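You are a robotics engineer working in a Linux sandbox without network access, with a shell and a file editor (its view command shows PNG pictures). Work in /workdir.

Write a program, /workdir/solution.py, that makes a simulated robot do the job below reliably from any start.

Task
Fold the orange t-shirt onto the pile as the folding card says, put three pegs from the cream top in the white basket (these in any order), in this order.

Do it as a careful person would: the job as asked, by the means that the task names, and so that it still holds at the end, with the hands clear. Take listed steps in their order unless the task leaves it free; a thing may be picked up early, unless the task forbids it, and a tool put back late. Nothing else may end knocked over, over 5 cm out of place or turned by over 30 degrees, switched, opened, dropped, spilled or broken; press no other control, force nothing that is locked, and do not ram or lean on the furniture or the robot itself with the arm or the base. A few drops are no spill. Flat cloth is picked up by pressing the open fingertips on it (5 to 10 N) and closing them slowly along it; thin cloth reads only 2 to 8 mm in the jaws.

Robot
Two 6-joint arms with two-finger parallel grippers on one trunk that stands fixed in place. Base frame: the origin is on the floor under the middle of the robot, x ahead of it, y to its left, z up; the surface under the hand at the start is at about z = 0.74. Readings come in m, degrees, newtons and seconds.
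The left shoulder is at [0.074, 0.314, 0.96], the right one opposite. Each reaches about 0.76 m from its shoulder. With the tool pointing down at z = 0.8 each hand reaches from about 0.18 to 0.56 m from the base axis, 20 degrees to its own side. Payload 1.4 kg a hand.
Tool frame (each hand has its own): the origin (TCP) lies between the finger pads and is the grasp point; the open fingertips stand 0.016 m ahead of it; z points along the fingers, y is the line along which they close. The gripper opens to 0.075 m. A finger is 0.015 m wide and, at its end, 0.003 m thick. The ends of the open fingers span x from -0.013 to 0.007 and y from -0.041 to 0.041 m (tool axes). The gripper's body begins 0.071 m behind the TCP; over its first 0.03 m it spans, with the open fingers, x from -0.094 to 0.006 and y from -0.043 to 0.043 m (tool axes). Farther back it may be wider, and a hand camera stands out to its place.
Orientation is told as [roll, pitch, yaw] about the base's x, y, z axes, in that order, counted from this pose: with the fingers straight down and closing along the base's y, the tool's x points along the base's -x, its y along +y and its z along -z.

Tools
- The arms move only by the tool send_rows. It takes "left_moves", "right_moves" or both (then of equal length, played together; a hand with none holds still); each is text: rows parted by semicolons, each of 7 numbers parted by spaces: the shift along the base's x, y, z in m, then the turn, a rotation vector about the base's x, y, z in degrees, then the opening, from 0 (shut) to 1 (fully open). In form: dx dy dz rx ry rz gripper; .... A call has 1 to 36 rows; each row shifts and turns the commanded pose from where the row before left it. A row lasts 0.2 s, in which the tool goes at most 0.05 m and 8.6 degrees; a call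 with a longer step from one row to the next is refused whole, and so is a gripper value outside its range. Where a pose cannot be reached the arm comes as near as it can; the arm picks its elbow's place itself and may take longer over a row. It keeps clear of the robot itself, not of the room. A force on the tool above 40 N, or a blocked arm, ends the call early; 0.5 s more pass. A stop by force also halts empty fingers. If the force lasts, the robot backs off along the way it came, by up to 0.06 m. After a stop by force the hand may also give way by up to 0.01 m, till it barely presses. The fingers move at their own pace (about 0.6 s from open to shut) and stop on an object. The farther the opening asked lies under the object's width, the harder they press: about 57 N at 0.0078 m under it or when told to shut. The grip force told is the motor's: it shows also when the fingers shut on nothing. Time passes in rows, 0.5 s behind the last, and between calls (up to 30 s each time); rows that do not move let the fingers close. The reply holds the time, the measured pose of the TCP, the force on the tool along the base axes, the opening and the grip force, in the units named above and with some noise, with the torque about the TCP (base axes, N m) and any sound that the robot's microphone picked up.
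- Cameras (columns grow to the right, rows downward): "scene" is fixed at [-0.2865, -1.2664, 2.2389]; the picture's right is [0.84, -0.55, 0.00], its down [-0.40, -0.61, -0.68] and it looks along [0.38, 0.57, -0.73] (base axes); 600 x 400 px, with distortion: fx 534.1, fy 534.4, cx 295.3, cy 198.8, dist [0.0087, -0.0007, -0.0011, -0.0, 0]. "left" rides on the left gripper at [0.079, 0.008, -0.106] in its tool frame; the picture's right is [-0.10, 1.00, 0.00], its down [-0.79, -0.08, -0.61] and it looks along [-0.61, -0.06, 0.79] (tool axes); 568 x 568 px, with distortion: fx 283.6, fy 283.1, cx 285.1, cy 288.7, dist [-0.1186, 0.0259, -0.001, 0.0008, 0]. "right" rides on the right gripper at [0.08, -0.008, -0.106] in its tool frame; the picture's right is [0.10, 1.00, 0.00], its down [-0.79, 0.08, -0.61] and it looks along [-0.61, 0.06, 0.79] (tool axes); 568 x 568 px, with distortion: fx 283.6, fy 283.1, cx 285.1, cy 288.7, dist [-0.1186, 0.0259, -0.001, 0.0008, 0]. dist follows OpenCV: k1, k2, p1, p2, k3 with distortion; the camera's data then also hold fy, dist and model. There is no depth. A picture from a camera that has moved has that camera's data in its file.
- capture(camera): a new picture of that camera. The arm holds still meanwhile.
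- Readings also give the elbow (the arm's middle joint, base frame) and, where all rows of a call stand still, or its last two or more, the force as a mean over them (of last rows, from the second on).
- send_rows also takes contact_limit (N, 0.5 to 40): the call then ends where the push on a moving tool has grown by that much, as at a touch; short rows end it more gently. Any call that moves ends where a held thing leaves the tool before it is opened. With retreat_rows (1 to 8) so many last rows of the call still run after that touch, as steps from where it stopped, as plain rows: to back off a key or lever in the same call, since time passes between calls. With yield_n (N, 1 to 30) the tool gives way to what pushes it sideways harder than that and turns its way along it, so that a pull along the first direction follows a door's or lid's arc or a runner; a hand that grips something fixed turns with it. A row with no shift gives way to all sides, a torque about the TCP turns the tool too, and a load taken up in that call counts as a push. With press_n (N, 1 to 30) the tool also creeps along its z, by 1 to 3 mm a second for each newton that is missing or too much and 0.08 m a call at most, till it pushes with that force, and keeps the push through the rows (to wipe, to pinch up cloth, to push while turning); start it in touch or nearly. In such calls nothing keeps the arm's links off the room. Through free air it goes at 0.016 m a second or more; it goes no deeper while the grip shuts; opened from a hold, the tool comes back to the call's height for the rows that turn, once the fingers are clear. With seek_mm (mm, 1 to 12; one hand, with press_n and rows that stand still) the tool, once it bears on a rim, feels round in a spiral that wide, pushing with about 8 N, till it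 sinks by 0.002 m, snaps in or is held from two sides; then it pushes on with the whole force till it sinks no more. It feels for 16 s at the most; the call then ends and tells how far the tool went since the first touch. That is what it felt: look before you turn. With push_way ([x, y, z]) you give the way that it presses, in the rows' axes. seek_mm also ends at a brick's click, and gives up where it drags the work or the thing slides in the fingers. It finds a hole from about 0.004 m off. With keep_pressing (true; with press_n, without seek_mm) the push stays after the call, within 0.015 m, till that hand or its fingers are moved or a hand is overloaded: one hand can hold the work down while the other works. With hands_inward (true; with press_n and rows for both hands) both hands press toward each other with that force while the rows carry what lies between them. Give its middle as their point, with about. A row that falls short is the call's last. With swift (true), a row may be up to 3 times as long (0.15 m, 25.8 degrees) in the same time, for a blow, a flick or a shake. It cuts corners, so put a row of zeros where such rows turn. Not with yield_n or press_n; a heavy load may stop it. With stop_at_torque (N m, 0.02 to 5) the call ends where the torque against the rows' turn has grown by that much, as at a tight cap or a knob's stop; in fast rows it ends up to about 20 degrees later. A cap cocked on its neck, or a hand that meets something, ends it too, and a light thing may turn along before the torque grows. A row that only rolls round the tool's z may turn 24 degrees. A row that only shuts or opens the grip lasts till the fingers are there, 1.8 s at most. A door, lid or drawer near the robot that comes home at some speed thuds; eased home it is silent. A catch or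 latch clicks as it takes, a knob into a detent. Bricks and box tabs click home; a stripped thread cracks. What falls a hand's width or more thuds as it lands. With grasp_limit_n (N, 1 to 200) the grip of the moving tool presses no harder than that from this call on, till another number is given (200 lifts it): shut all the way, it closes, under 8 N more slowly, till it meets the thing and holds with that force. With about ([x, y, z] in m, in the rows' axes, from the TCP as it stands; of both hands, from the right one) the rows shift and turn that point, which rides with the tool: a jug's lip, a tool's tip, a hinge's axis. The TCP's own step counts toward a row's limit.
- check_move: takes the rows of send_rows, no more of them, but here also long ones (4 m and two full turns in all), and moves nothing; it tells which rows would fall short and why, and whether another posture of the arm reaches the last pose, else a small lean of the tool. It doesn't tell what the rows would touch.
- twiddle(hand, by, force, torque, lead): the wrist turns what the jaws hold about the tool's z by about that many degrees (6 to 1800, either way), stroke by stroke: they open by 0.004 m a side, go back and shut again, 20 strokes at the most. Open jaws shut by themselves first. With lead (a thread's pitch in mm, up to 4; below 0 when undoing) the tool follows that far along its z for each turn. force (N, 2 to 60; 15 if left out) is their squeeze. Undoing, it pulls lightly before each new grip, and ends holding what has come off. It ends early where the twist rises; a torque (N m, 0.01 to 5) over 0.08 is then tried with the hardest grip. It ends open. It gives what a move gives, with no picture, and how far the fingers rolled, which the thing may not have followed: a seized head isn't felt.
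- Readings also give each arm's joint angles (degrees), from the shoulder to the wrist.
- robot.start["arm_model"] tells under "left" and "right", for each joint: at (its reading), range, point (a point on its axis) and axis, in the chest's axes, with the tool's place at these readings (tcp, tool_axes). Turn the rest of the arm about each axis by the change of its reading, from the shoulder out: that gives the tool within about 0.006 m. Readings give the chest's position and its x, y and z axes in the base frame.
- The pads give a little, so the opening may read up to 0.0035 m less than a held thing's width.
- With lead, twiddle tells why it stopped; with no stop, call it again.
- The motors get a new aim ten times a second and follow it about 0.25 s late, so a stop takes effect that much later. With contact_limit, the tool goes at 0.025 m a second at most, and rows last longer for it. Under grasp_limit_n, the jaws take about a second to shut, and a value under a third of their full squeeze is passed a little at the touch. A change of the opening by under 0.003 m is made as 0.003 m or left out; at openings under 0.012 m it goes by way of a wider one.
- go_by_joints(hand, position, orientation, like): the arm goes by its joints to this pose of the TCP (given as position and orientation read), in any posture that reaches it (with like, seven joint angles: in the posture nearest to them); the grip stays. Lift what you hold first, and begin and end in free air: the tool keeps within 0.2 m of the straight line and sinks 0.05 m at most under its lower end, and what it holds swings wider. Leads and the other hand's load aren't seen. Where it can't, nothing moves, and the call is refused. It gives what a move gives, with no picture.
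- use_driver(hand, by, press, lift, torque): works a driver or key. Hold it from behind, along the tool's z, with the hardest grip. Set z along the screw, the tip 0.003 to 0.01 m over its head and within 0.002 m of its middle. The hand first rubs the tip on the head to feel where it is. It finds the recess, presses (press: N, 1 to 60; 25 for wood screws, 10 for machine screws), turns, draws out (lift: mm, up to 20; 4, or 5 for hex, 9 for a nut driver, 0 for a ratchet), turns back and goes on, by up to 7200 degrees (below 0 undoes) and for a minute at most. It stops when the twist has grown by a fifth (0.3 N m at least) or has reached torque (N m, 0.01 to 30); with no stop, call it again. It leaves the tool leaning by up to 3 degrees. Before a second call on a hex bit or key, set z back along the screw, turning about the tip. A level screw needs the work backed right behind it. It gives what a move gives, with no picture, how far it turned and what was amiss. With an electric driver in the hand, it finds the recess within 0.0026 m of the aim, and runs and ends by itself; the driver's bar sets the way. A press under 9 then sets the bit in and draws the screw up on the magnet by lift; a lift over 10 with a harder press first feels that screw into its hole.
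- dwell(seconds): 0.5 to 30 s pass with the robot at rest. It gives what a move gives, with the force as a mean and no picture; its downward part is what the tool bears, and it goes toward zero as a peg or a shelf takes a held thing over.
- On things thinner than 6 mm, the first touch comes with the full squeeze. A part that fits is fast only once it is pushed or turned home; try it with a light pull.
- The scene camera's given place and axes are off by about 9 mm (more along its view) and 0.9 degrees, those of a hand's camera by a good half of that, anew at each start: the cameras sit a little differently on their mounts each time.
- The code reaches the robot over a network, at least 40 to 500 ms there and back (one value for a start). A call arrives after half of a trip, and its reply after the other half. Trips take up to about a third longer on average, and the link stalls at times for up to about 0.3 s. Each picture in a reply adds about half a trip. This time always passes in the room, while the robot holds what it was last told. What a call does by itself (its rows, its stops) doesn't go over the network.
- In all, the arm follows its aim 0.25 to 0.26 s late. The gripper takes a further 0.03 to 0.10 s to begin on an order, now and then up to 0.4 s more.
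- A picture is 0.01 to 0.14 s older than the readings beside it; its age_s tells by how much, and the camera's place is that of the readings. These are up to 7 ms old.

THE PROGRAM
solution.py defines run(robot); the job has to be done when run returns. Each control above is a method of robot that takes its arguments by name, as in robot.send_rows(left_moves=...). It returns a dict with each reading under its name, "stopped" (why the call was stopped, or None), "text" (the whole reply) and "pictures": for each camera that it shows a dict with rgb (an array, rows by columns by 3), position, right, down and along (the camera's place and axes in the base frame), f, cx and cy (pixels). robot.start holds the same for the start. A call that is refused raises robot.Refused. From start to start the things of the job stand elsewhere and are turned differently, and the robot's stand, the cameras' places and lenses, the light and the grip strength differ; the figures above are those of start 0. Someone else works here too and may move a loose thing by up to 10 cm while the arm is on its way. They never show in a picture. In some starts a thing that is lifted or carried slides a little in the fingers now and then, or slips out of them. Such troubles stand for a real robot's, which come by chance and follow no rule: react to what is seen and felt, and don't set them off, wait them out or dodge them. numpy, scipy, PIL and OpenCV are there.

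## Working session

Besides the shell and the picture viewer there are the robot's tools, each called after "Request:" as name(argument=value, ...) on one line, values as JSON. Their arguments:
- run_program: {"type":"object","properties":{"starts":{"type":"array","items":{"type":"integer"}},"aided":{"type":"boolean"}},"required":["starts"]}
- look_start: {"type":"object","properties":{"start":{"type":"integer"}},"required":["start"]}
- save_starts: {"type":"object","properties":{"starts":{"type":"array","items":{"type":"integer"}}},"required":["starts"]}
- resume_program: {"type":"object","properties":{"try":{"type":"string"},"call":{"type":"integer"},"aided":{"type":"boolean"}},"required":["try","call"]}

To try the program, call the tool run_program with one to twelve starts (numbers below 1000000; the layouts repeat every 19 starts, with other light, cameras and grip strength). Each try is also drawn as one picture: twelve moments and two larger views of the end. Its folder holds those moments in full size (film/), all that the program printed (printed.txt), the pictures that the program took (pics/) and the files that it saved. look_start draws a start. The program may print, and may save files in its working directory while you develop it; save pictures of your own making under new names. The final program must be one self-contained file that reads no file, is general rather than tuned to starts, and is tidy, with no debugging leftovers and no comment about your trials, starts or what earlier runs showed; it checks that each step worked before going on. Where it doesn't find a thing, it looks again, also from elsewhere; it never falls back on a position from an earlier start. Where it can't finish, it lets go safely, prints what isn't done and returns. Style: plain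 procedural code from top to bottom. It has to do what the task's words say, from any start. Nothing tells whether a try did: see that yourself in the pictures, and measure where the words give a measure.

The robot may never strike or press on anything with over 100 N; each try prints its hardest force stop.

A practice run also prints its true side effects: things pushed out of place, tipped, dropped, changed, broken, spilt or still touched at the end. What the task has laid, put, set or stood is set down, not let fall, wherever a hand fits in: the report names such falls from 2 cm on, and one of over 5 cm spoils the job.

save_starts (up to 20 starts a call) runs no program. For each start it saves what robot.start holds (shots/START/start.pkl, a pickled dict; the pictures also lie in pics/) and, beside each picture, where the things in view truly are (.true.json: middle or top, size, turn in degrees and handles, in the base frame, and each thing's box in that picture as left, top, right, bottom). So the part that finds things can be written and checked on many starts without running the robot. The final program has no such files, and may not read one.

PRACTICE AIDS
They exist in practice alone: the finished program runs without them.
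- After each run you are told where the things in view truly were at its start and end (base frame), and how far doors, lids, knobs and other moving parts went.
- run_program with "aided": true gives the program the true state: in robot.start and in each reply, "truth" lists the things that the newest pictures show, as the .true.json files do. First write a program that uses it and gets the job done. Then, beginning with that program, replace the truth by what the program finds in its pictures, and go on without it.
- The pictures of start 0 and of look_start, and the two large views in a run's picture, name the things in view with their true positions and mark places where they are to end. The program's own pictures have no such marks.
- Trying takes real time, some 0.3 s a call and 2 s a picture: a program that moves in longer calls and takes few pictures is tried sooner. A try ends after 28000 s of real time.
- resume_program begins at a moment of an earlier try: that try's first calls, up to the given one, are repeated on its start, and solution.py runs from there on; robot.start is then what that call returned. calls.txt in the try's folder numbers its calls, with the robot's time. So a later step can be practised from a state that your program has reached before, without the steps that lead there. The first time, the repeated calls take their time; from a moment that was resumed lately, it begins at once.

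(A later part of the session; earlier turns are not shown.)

```bash
cd /workdir && cat half.py xfer.py exp.py
```

```text
# ---------------------------------------------------------------- folding along the length

def side_by_side(frame, u, z, lean=0.48, v=HEM_GRIP[1]):
    """Both hands over the strip's edges, leaning away from each other."""
    return {hand: (at(to_world(frame, [u, SIDE[hand] * v]), z), tool_axes(frame[2] - SIDE[hand] * np.pi / 2, lean))
            for hand in HANDS}


def turning_hands(first):
    """The hand nearer to the strip's hem and the one nearer to its collar."""
    return ("right", "left") if np.sin(first[2]) > 0 else ("left", "right")


def far_hold(job, first, goal):
    """The spot, as near to the collar as the reach allows, by which to turn the strip, and how far off it comes to lie."""
    near, far = turning_hands(first)
    for spot in np.linspace([0.34, 0.045], [0.26, 0.01], 5) * [1, SIDE[near]]:
        distance = np.linalg.norm(to_world(goal, spot) - job[far]["base"])
        if distance < 0.63:
            break
    return spot, distance


def folding_place(job, first):
    """A free place for the strip, hem toward the robot, where both hands reach well."""
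    home, best = to_world(first, MIDDLE), (np.inf, None)
    points = filled(STRIP)
    for angle in np.arange(-0.3, 0.46, 0.15):
        for y in home[1] + np.arange(-0.12, 0.161, 0.02):
            frame = frame_at([0.0, y], angle)
            frame[0] += max(job["edge"] + 0.015 - to_world(frame, STRIP)[:, 0].min(),
                            0.25 - min(tip[0] for tip, _ in side_by_side(frame, HEM_GRIP[0], CLOTH).values()))
            spot, distance = far_hold(job, first, frame)
            cost = (0.3 * abs(angle) + 0.6 * abs(y - home[1]) + 2 * (0.34 - spot[0]) + 20 * max(distance - 0.63, 0.0)
                    + 10 * max(np.linalg.norm(to_world(frame, [0.21, 0.07]) - job["right"]["base"]) - 0.53, 0.0)
                    + max(crowding(job, things_on_table(job), to_world(step, points)) for step in turning(first, frame)[3::3] + [frame]))
            if cost < best[0]:
                cost += max(strain(job, side_by_side(frame, HEM_GRIP[0], CLOTH)), strain(job, side_by_side(frame, 0.33, CLOTH + 0.03)))
                best = min(best, (cost, frame), key=lambda pair: pair[0])
    if best[1] is None:
        raise Trouble("there is no place within reach to fold the t-shirt")
    say("folding place", best[0], best[1], to_world(best[1], MIDDLE) - home, far_hold(job, first, best[1]))
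    return best[1]


def turning(first, last):
    return frames_between(first, last, lead=lambda share: np.sin(share * np.pi / 2))


def steady_yaw(job, hand, spot, first, last):
    """The yaw to begin with so that the wrist has most room to turn with the cloth."""
    return np.mean([bearing(to_world(frame, spot) - job[hand]["base"]) for frame in (first, last)]) - wrap(last[2] - first[2]) / 2


def turn_strip(job, strip):
    """Slides the strip round till its hem is toward the robot; returns its frame and the hem's width."""
    goal = folding_place(job, strip)
    near, far = turning_hands(strip)
    spots = ((near, [0.055, -SIDE[near] * 0.04], 0.5), (far, far_hold(job, strip, goal)[0], 0.15))
    stage("turned")
    for _ in range(3):
        slide(job, {hand: (spot, steady_yaw(job, hand, spot, strip, goal), lean) for hand, spot, lean in spots},
              turning(strip, goal), CLOTH + 0.002)
        views = overview(job, to_world(goal, [0.12, 0]))
        strip, width = measure_strip(views, find_near(job, views, goal, STRIP, STRIP_HEIGHTS[1]))
        say("TURNED", (strip - goal) * 1000)
        if np.linalg.norm(strip[:2] - goal[:2]) < 0.045 and abs(wrap(strip[2] - goal[2])) < 0.2:
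            return strip, width
    raise Trouble("the t-shirt does not turn round")


def hem_grasp(job, strip, v, hand, attempt):
    """A pinch of all layers at this hand's corner of the strip's hem, leaning no more than the reach asks."""
    poses = [side_by_side(strip, HEM_GRIP[0] + 0.002 * attempt, CLOTH, lean, v)[hand] for lean in np.arange(0.46, 0.78, 0.04)]
    poses = [(tip, rolled(axes, heading(strip[2]), VAR["hem roll"])) for tip, axes in poses]
    tip, axes = within_reach(job, hand, *max(poses, key=lambda pose: min(inverse(job[hand], *pose)[1], 0.07)))
    return tip[:2], axes, 0.044


def half_fold(job, strip, width):
    """Lifts the hem, which draws the collar nearer, and lays it over the shoulders; returns the packet's frame."""
    v = np.clip(width / 2 - 0.022, 0.059, 0.072)
    pinch(job, dict.fromkeys(HANDS, 0.0024), lambda hand, attempt: hem_grasp(job, strip, v, hand, attempt))
    held = {hand: true_pose(job, hand) for hand in HANDS}
    first = np.mean([to_frame(strip, tip)[0] for tip, _ in held.values()])
    landing = VAR["landing"]
    way = [(first, z) for z in np.linspace(0.014, VAR["h"], 9)]
    for share in np.sin(np.linspace(0, 1.2, 17)[1:]) / np.sin(1.2):
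        way.append((first + share * (landing - first), 0.017 + (VAR["h"] - 0.017) * (1 - share ** VAR["power"])))
    paths = {hand: [] for hand in HANDS}
    for i, (u, z) in enumerate(way, 1):
        for hand, (tip, axes) in side_by_side(strip, u, CLOTH + z, 0.46, v + VAR["spread"] * min(i / 8, 1)).items():
            axes = between(held[hand] + (0,), (tip, axes, 0), min(i / 4, 1))[1]
            paths[hand].append(within_reach(job, hand, tip, axes, 0.7) + (0.0,))
    carry(job, {hand: path[:9] for hand, path in paths.items()})  # dev
    snap(job, "up", *HANDS)  # dev
    paths = {hand: path[9:] for hand, path in paths.items()}  # dev
    if not (carry(job, paths) and holding(job, HANDS)):
        raise Trouble("the hem could not be laid over the shoulders")
    say("half end", *miss(job, HANDS))
    let_go(job, HANDS, heading(strip[2]))
    return np.r_[to_world(strip, [landing - 0.175, 0]), strip[2]]


# ---------------------------------------------------------------- onto the pile

def print_patches(view, packet, z):
    """The coloured patches of the print on a folded shirt, each as u and v in its frame and the number of its colour."""
    points = grid(packet, (0.01, 0.16), (-0.13, 0.13), 0.0015)
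    r, g, b = np.moveaxis(sample(view, smooth(view), points, z), -1, 0)
    kinds = (b > 0.55 * r) * (1 + (g > 0.8 * r) + (g > 1.2 * r))
    patches = []
    for kind in (1, 2, 3):
        mask = cv2.morphologyEx((kinds == kind).astype(np.uint8), cv2.MORPH_OPEN, np.ones((3, 3), np.uint8))
        _, labels, stats, _ = cv2.connectedComponentsWithStats(mask)
        patches += [np.r_[to_frame(packet, points[labels == label]).mean(0), kind]
                    for label, (left, top, width, height, area) in enumerate(stats[1:], 1)
                    if 35 < area < 300 and min(left, top) > 0 and left + width < mask.shape[1] and top + height < mask.shape[0]]
    return np.array(patches).reshape(-1, 3)


def measure_packet(job, packet):
    """The folded shirt's frame, from the middle of its fold toward its collar, and how far out its left edge lies."""
    views = overview(job, to_world(packet, PACKET_MIDDLE))
    fitted, agreeing = track(views, packet, PACKET, np.array([True, False, True, True]), PACKET_HEIGHTS)
    left, right = (fold_line(views, fitted, side, 0.2, PACKET_HEIGHTS) for side in (1, -1))
    say("PACKET", fitted, (fitted - packet) * 1000, agreeing, left([0, 0.2]), right([0, 0.2]))
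    return fitted, left(PACKET_MIDDLE[0])


def carrying_lean(job, packet, goal):
    """How far the fingers have to lean ahead to reach the packet's left side here and its right side on the pile."""
    stations = ((packet, 0.07, CLOTH, -0.12), (goal, -0.07, PILE_TOP, 0.0), (goal, -0.07, PILE_TOP + 0.06, 0.0))
    return next((lean for lean in np.arange(0, 0.6, 0.04) if all(
        reaches(job, "right", at(to_world(frame, [PACKET_MIDDLE[0], v]), z), tool_axes(frame[2], lean, roll), 0.08)
        for frame, v, z, roll in stations)), 0.6)


def side_grasp(job, packet, left_edge, lean, attempt):
    """A pinch of all layers at the packet's left edge, where it hangs straight under the hand."""
    opening = min(VAR["opening"] + 0.006 * attempt, 0.066)
    spot = [VAR["tow u"] + 0.015 * lean, left_edge + 0.005 - opening / 2]
    axes = tool_axes(packet[2], lean, -0.12)
    say("room", inverse(job["right"], at(to_world(packet, spot), CLOTH), axes)[1])
    return to_world(packet, spot), axes, opening


def look_at_pile(job, height=0.34):
    out = bearing(job["pile"][:2] - job["right"]["base"])
    return look_at(job, "right", job["pile"][:2], out + np.clip(job["pile"][2] - out, -0.35, 0.35), height)


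def measure_pile(job, packet):
    """Looks at the pile again. Its edges show the lowest shirt, its print the top one, and its turn is taken between them."""
    for height in (0.34, 0.34, 0.4):
        view = look_at_pile(job, height)
        found, seen = find_shape([view], orange_votes, PILE, range(-45, 46, 5), TABLE + 0.025, to_world(packet, PACKET))
        pile, agreeing = track([view], found, PILE, heights=PILE_HEIGHTS)
        patches = print_patches(view, on_pile(pile), PILE_TOP)
        say("PILE", pile, (pile - job["pile"]) * 1000, agreeing, (pile - true_pile(job)) * 1000, seen, len(patches), len(patches) > 3 and np.polyfit(patches[:, 1], patches[:, 0], 1))
        if len(patches) > 3:
            pile[2] -= 0.6 * np.clip(np.polyfit(patches[:, 1], patches[:, 0], 1)[0], -0.1, 0.1)
        if seen > 0.4:
            moved, job["pile"] = np.linalg.norm(pile[:2] - job["pile"][:2]), pile
            if moved < 0.04:
                return
    raise Trouble("the pile is not to be seen")


def on_pile(pile):
    """The frame of a packet that lies square on the pile."""
    return np.r_[to_world(pile, [-0.112, 0]), pile[2]]


def turn_over(job, packet, left_edge):
    """Takes the packet by the middle of its left side and turns it over like a page, drawing it onto the pile.

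    Tells whether the pinch held when it was first lifted; if not, the packet still lies about where it lay.
    """
    hand, lift, goal = "right", VAR["lift"], on_pile(job["pile"])
    lean = carrying_lean(job, packet, goal)
    say("tow lean", lean)
    xy = pinch(job, {hand: 0.0052}, lambda _, attempt: side_grasp(job, packet, left_edge, lean, attempt), CLOTH + 0.002, 0.06)[hand][0]
    (u, first), last = to_frame(packet, xy), VAR["last v"]

    def pose(frame, v, z, grip=0.0):
        return within_reach(job, hand, at(to_world(frame, [u, v]), z), tool_axes(frame[2], lean), 0.9) + (grip,)

    carry(job, {hand: [pose(packet, first - 0.3 * z, CLOTH + z) for z in (0.02, 0.04, 0.06)]})
    if not holding(job, [hand], 0.002):
        put_down(job, hand, CLOTH + 0.015)
        return False
    ways = [pose(packet, first - 0.09, TABLE + VAR["hang"])]
    if to_frame(goal, ways[0][0])[1] > VAR["entry"]:
        ways.append(pose(goal, VAR["entry"], TABLE + VAR["hang"]))
    ways += [pose(goal, VAR["entry"] - 0.11, PILE_TOP + lift), pose(goal, last + 0.55 * lift, PILE_TOP + lift)]
    path = [within_reach(job, hand, tip, axes, 0.9) + (0.0,) for tip, axes, _ in lay_out(job, [(0.03, {hand: way}) for way in ways])[hand]]
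    carry(job, {hand: path + path[-1:]})
    say("towed", *miss(job, [hand]))
    trim(job, [hand], np.array([0.7, 0.7, 0.3]))
    snap(job, "tow", "right")
    start = to_frame(goal, job[hand]["goal"][0])[1]
    carry(job, {hand: [pose(goal, start + share * (last - start), PILE_TOP + lift - share * (lift - 0.012))
                       for share in np.linspace(0, 1, 7)[1:]]})
    say("laid", *miss(job, [hand]))
    if not holding(job, [hand]):
        raise Trouble("the folded t-shirt has slipped out of the fingers")
    carry(job, {hand: [pose(goal, last - d, PILE_TOP + z, grip) for d, z, grip in (
        (0, 0.012, 0.2), (0.002, 0.014, 0.4), (0.004, 0.016, 0.6), (0.008, 0.018, 0.6), (0.014, 0.03, 0.6), (0.016, 0.07, 0.6))]})
    return True


def pat(job, hand, frame, spots, floor):
    """Presses the cloth down with the open fingertips at these spots of the frame."""
    legs = []
    for spot in spots:
        tip, axes = within_reach(job, hand, at(to_world(frame, spot), floor), tool_axes(frame[2]))
        above = within_reach(job, hand, tip + 0.055 * UP, axes) + (0.7,)
        legs += [(FAST, {hand: above}), (0.02, {hand: (tip, axes, 0.7)}), (FAST, {}), (FAST, {hand: above})]
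    move(job, *legs)


def lay_on_pile(job, packet):
    """Turns the packet over onto the pile and pats it flat."""
    for _ in range(3):
        stage("packet")
        packet, left_edge = measure_packet(job, packet)
        mark(job, "half", shirt=packet)
        stage("pile")
        park(job, ["left"])
        measure_pile(job, packet)
        if turn_over(job, packet, left_edge):
            break
    else:
        raise Trouble("the folded t-shirt slips out of the fingers")
    stage("done")  # dev
    look_at_pile(job)  # dev
    mark(job, "done", pile=job["pile"])
    pat(job, "right", job["pile"], [[0, -0.05], [0, 0], [0, 0.05], [-0.075, 0.045], [-0.075, -0.045], [0.07, -0.045], [0.07, 0.045]],
        PILE_TOP + 0.002)
    stage("patted")
    patches = print_patches(look_at_pile(job), on_pile(job["pile"]), PILE_TOP + 0.018)
    mark(job, "patted", pile=job["pile"])
    say("SQUARE", len(patches), "true", true_on_pile(), "pile", (true_pile(job) - job["pile"]) * 1000)


BASE = {"hem roll": 0.06, "h": 0.22, "landing": 0.272, "power": 3.0, "spread": 0.004, "lift": 0.10, "tow u": 0.11, "opening": 0.052,
        "hang": 0.22, "entry": 0.24, "last v": -0.068, "cloth": True, "pegs": False}
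VARIANTS = {}


def run(robot):
    job = begin(robot)
    VAR.update(BASE, **VARIANTS.get(start_number(), {}))
    say("variant", VAR)
    shirt = survey(job)
    job["true0"] = truth_frame(truth("orange t-shirt"))
    stage("around")
    find_things(job, shirt)
    say("ROUGH PILE", (job["pile"] - true_pile(job)) * 1000)
    mark(job, "survey", shirt=shirt)
    if VAR["cloth"]:
        strip, width = turn_strip(job, fold_sides(job, shirt))
        mark(job, "turned", shirt=strip)
        lay_on_pile(job, half_fold(job, strip, width))
    if VAR["pegs"]:
        gather_pegs(job)
    park(job, HANDS)
```

```bash
cd /workdir && cat see.py fold.py
```

```text
# ---------------------------------------------------------------- finding the basket and the pegs

def tint(view):
    """How much bluer each pixel is than the cream table top."""
    if "tint" not in view:
        r, g, b = np.moveaxis(np.log(smooth(view) + 4), -1, 0)
        blue = b - (r + g) / 2
        view["tint"] = blue - np.percentile(blue[bare_mask(view) > 0], 30)
    return view["tint"]


def white_votes(view):
    bare = cv2.erode(bare_mask(view), np.ones((7, 7), np.uint8))
    return np.clip((cv2.GaussianBlur(tint(view), (0, 0), 1.5) - 0.055) / 0.03, -1, 1) * bare - orange_mask(view)


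def blue_things(view, z=TABLE):
    """Each blue thing that the picture shows on this level: its frame, its half length and half width."""
    blue = (tint(view) > 0.55) & (smooth(view)[..., 2] > 1.15 * smooth(view)[..., 1])
    _, labels, stats, _ = cv2.connectedComponentsWithStats(
        cv2.morphologyEx(blue.astype(np.uint8), cv2.MORPH_CLOSE, np.ones((5, 5), np.uint8)))
    things = []
    for label, (left, top, width, height, area) in enumerate(stats[1:], 1):
        if area < 40 or min(left, top) < 2 or left + width > labels.shape[1] - 2 or top + height > labels.shape[0] - 2:
            continue
        points = on_level(view, sight_lines(view, np.argwhere(labels == label)[:, ::-1]), z + 0.007)[:, :2]
        frame = np.r_[points.mean(0), bearing(np.linalg.eigh(np.cov(points.T))[1][:, 1])]
        low, high = np.percentile(to_frame(frame, points), [0.5, 99.5], axis=0)
        if np.linalg.norm(at(frame, z) - view["place"]) < 0.7:
            things.append((np.r_[to_world(frame, (low + high) / 2), frame[2]], (high - low) / 2))
    return things


def find_pegs(views):
    """The pegs' frames, best seen first, and the other blue things."""
    things = [thing for view in views for thing in blue_things(view)]
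    others = [(frame, half) for frame, half in things if 0.03 < half[1] and half[0] < 0.12]
    pegs = []
    for frame, half in sorted(things, key=lambda thing: abs(thing[1][0] - PEG[0]) + abs(thing[1][1] - PEG[1])):
        known = others + [(peg, PEG) for peg in pegs]
        if 0.018 < half[0] < 0.052 and half[1] < 0.022 and clearance(known, frame[None, :2]) > 0.01:
            pegs.append(frame)
    return pegs, others


def look_around(job, round_):
    """Pictures of the table to the left and to the right of the shirt's first place; other ones in each round."""
    y = to_world(job["first"], MIDDLE)[1]
    sides = {"left": min(y + 0.5, 0.42), "right": y - 0.42}
    views = []
    for x, z, inward, yaw in (((0.29, 1.0, 0.04, 0.0), (0.44, 0.97, -0.04, 0.0)),
                              ((0.3, 1.0, 0.2, 0.0), (0.36, 0.98, -0.02, -0.45)))[round_ % 2]:
        travel(job, {hand: within_reach(job, hand, np.array([x, sides[hand] - SIDE[hand] * inward, z]),
                                        tool_axes(SIDE[hand] * yaw)) + (1.0,) for hand in HANDS})
        views += [look(job, hand) for hand in HANDS]
    keep(*views)
    return views


def find_basket(job, views):
    """The basket's frame and how well it is seen. The cards behind the pile are white too and are left out."""
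    cards = to_world(np.r_[to_world(job["first"], MIDDLE), 0], [[-2, -0.1], [2, -0.1], [2, -2], [-2, -2]])
    return find_shape(views, white_votes, BASKET, range(0, 180, 5), BASKET_RIM, cards)


def find_things(job, shirt):
    """Finds the pile, the basket and the pegs."""
    views = []
    for round_ in range(2):
        views += look_around(job, round_)
        pile, pile_seen = find_shape(views, orange_votes, PILE, range(-45, 46, 5), TABLE + 0.025, to_world(shirt, OUTLINE))
        job["pile"] = track(views, pile, PILE, heights=PILE_HEIGHTS)[0]
        job["basket"], basket_seen = find_basket(job, views)
        job["pegs"], job["others"] = find_pegs(views)
        say("THINGS", pile_seen, basket_seen, job["pile"], job["basket"], job["pegs"], len(job["others"]))
        if pile_seen > 0.55 and basket_seen > 0.65 and len(job["pegs"]) >= 3:
            break
    if pile_seen < 0.4:
        raise Trouble("the pile is not to be seen")


def things_on_table(job):
    return [(job["pile"], PILE[1]), (job["basket"], BASKET[1])] + [(peg, PEG) for peg in job["pegs"]] + job["others"]


# ---------------------------------------------------------------- finding the shirt and the pile

def find_shirt(job):
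    """The flat shirt's rough frame and the pictures that show it."""
    views = []
    for x, y, z, yaw, lean in ((0.3, 0.195, 1.02, 0.35, 0.25), (0.36, 0.3, 1.04, 0.0, 0.35), (0.28, 0.36, 1.04, 0.7, 0.3)):
        views += visit(job, {hand: ([x, SIDE[hand] * y - 0.075, z], -SIDE[hand] * yaw - 0.05, lean) for hand in HANDS})
        shirt, seen = find_shape(views, orange_votes, OUTLINE, range(0, 360, 5), CLOTH)
        say("shirt seen", seen)
        if seen > 0.5:
            return shirt, views
    raise Trouble("the t-shirt is not to be seen")


def survey(job):
    """Finds the flat shirt and calibrates arms and cameras on it."""
    shirt, views = find_shirt(job)
    shirt, agreeing = calibrate(job, views, shirt)
    x, y = to_world(shirt, [0.23, 0.0])
    for dx, dy, z, yaw, lean in ((-0.10, 0.36, 0.98, 1.2, 0.2), (0.0, 0.2, 0.87, 1.0, 0.2), (-0.13, 0.15, 0.86, 0.0, 0.0),
                                 (-0.12, 0.16, 0.93, -0.5, 0.0)):
        views += visit(job, {hand: ([x + dx, y + SIDE[hand] * dy, z], -SIDE[hand] * yaw, lean) for hand in HANDS})
        if yaw > 1.1:
            views.append(look(job, "scene"))
    shirt, agreeing = calibrate(job, views, shirt)
    spots = {hand: within_reach(job, hand, at([x - 0.08, y + SIDE[hand] * 0.12], CLOTH), tool_axes(0.0)) for hand in HANDS}
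    touch_down(job, {hand: (tip[:2], axes, 0.0) for hand, (tip, axes) in spots.items()}, 8.0)
    for _ in range(3):
        light = [hand for hand in HANDS if job["reply"][hand + "_force"][2] < 6.5]
        if light:
            play(job, {hand: [(job[hand]["goal"][0] - 0.008 * UP, job[hand]["goal"][1], 0.0, 8.0)] for hand in light})
    shirt, agreeing = calibrate(job, views, shirt, [(hand, read_joints(job["reply"], hand)) for hand in HANDS])
    say("calibrated", agreeing, [true_pose(job, hand)[0] for hand in HANDS])
    lift_off(job, HANDS, 0.12)
    if sum(agreeing) < 400:
        raise Trouble("the t-shirt does not lie flat")
    job["first"], job["edge"] = shirt, to_world(shirt, OUTLINE)[:, 0].min() - 0.02
    return shirt


# ---------------------------------------------------------------- folding the sides in

# Where a side is pinched, how far inside that spot the pinch truly holds, and how far out the crease is to lie there.
HEM_GRASP = {"spot": np.array([0.013, 0.1525]), "hold": np.array([0.001, -0.032]), "crease": 0.085, "along": (-0.02, 0.2),
             "inward": np.array([0.0, -1.0]), "slants": (0.0, 0.2, -0.2, 0.4, -0.4), "rest": 0.007,
             "least": 0.002}
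SLEEVE_GRASP = {"spot": np.array([0.3335, 0.2385]), "hold": np.array([0.003, -0.0385]), "crease": 0.098, "along": (0.24, 0.44),
                "inward": np.array([-0.7, -0.7]), "slants": (0.28, 0.0, 0.5, -0.26, 0.7, -0.52), "rest": 0.016,
                "least": 0.0012}


def flap_parts(shirt):
    """Which hand takes the hem's corner and which the sleeve's tip."""
    return dict(zip(HANDS, (SLEEVE_GRASP, HEM_GRASP) if np.sin(shirt[2]) > 0 else (HEM_GRASP, SLEEVE_GRASP)))


def flap_grasp(job, shirt, side, hand, part, attempt):
    """The pinch nearest to the hem's corner or the sleeve's tip that the hand reaches; farther in at each attempt."""
    best = (np.inf, None)
    end = to_world(shirt, (part["spot"] + part["hold"]) * [1, -side] + [0, side * (2 * part["crease"] - 0.04)])
    for inset in np.arange(0.012 * attempt, 0.06, 0.004):
        xy = to_world(shirt, (part["spot"] + inset * part["inward"]) * [1, side])
        for slant in part["slants"]:
            cost = 40 * inset + 0.7 * abs(slant - part["slants"][0])
            found = level_pinch(job, hand, xy, shirt[2] - side * slant, end) if cost < best[0] else None
            if found and cost + found[0] < best[0]:
                inward = found[1][:2, 1] * np.sign(found[1][:2, 1] @ (to_world(shirt, MIDDLE) - xy))
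                best = (cost + found[0], (xy, rolled(found[1], inward, 0.05), PINCH))
                note = (hand, inset, slant, "lean", round(np.degrees(found[0])), "yaw", round(np.degrees(bearing(found[1][:, 1])) - 90))  # dev
    if best[1] is None:
        raise Trouble("a side of the t-shirt is out of reach")
    say("grasp", *note)
    return best[1]


def fold_over(job, shirt, side, parts):
    """Lifts these parts of one side and lays them over onto the back; returns the frame that the shirt is drawn to."""
    flip = np.array([1, side])
    places = pinch(job, {hand: part["least"] for hand, part in parts.items()},
                   lambda hand, attempt: flap_grasp(job, shirt, side, hand, parts[hand], attempt))
    paths = {hand: [] for hand in parts}
    for hand, part in parts.items():
        start = to_frame(shirt, true_pose(job, hand)[0]) * flip
        held = to_frame(shirt, places[hand][0]) * flip + part["hold"]
        axis, upright = part["crease"] + 0.010, tool_axes(bearing(places[hand][1][:, 1]) - np.pi / 2)
        for t in np.linspace(0.2, np.pi, 14):
            share = t / np.pi
            r = (start[1] - axis) * (1 - share) + max(held[1] - part["crease"], 0.02) * share
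            uv = np.array([start[0] * (1 - share) + held[0] * share, axis + r * np.cos(t)])
            z = 0.007 + (0.7 * (1 - 0.28 * share) * r + 0.008) * np.sin(t) + (part["rest"] - 0.007) * share ** 3
            axes = between((0, places[hand][1], 0), (0, upright, 0), share)[1]
            paths[hand].append(within_reach(job, hand, at(to_world(shirt, uv * flip), CLOTH + z), axes, 0.8) + (0.0,))
    carry(job, paths)
    say("end", *miss(job, parts))
    onward = -side * heading(shirt[2] + np.pi / 2)
    let_go(job, list(parts), onward)
    return shirt - np.r_[0.008 * onward, 0]


def unfolded_parts(views, shirt, side):
    """The parts of this side that still lie outside the crease, each with its outermost spot."""
    parts = {}
    for hand, part in flap_parts(shirt).items():
        points = grid(shirt, part["along"], sorted((side * 0.13, side * (part["spot"][1] + 0.02))), 0.004)
        votes = sum(sample(view, orange_votes(view), points, CLOTH + 0.005) for view in views)
        uv = to_frame(shirt, points[votes > 0.5]) * [1, side]
        say("unfolded", hand, len(uv))
        if len(uv) > 30:
            spot = uv[np.argmax(uv @ [-0.2 * (part is HEM_GRASP), 1])] + [0.01 * (part is HEM_GRASP), -0.014]
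            parts[hand] = dict(part, spot=spot, inward=np.array([0.0, -1.0]))
    return parts


def fold_side(job, shirt, side, outline, sides=None):
    """Folds this side in till nothing of it lies outside; the shirt is then known by these sides of the outline."""
    parts = flap_parts(shirt)
    for _ in range(3):
        shirt = fold_over(job, shirt, side, parts)
        views = overview(job, to_world(shirt, MIDDLE))
        shirt = track(views, shirt, outline, sides)[0]
        parts = unfolded_parts(views, shirt, side)
        if not parts:
            return shirt, views
    raise Trouble("a side of the t-shirt does not stay folded in")


def place_for_far_flap(job, shirt, side, shape):
    """A free place for the shirt, as near to the robot as can be, where both hands reach its far side."""
    home, square, best = to_world(shirt, MIDDLE), np.sign(np.sin(shirt[2])) * np.pi / 2, (np.inf, None)
    points = filled(shape)
    for swing in (0.0, 0.12, 0.24, 0.36):
        for y in home[1] + np.arange(-0.04, 0.201, 0.02):
            frame = frame_at([0.0, y], shirt[2] + wrap(square * (1 + swing / (np.pi / 2)) - shirt[2]))
            frame[0] += max(job["edge"] + 0.005, 0.218) - to_world(frame, shape)[:, 0].min()
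            far = max(np.linalg.norm(to_world(frame, part["spot"] * [1, -side]) - job[hand]["base"])
                      for hand, part in flap_parts(frame).items())
            cost = (8 * max(far - 0.55, 0.0) + 0.6 * abs(y - home[1]) + 0.5 * swing
                    + max(crowding(job, things_on_table(job), to_world(between, points)) for between in ((frame + shirt) / 2, frame)))
            best = min(best, (cost, frame), key=lambda pair: pair[0])
    say("far flap place", best[0], to_world(best[1], MIDDLE) - home, np.degrees(best[1][2]))
    return best[1]


def measure_strip(views, shirt):
    """The frame of the shirt with both sides folded in, from the middle of its hem along its middle line, and its
    width at the hem."""
    shirt = track(views, shirt, STRIP, heights=STRIP_HEIGHTS)[0]
    left, right = fold_line(views, shirt, 1), fold_line(views, shirt, -1)
    say("WIDTH", (left + right)([0, 0.42]))
    middle = (left - right) / 2
    return np.r_[to_world(shirt, [0, middle(0)]), shirt[2] + np.arctan(middle(1) - middle(0))], (left + right)(0.02)


def fold_sides(job, shirt):
    """Folds the near side in, draws the shirt nearer and folds the far side in."""
    stage("flat")
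    views = overview(job, to_world(shirt, MIDDLE))
    shirt = track(views, find_near(job, views, shirt, OUTLINE, CLOTH), OUTLINE)[0]
    side = np.sign(to_frame(shirt, np.zeros(2))[1])
    rest = clip_outline(OUTLINE, side, 0.04)
    flat_sides = sides_within(rest, side, 0.04)
    stage("near")
    shirt, views = fold_side(job, shirt, side, rest, flat_sides)
    near = fold_line(views, shirt, side)
    say("NEAR", near([0, 0.42]))
    mark(job, "near", shirt=shirt)
    goal = place_for_far_flap(job, shirt, side, clip_outline(OUTLINE, side, HALF_WIDTH))
    spots = {hand: 0.34 if part is SLEEVE_GRASP else 0.05 for hand, part in flap_parts(shirt).items()}
    slide(job, {hand: ([u, side * (near(u) - 0.03)], -SIDE[hand], 0.0) for hand, u in spots.items()}, frames_between(shirt, goal))
    stage("slid")
    shirt = track(overview(job, to_world(goal, MIDDLE)), goal, rest, flat_sides)[0]
    say("SLID", (shirt - goal) * 1000)
    mark(job, "slid", shirt=shirt)
    stage("far")
    shirt, views = fold_side(job, shirt, -side, STRIP)
    strip = measure_strip(views, shirt)[0]
    mark(job, "far", shirt=strip)
    return strip
```

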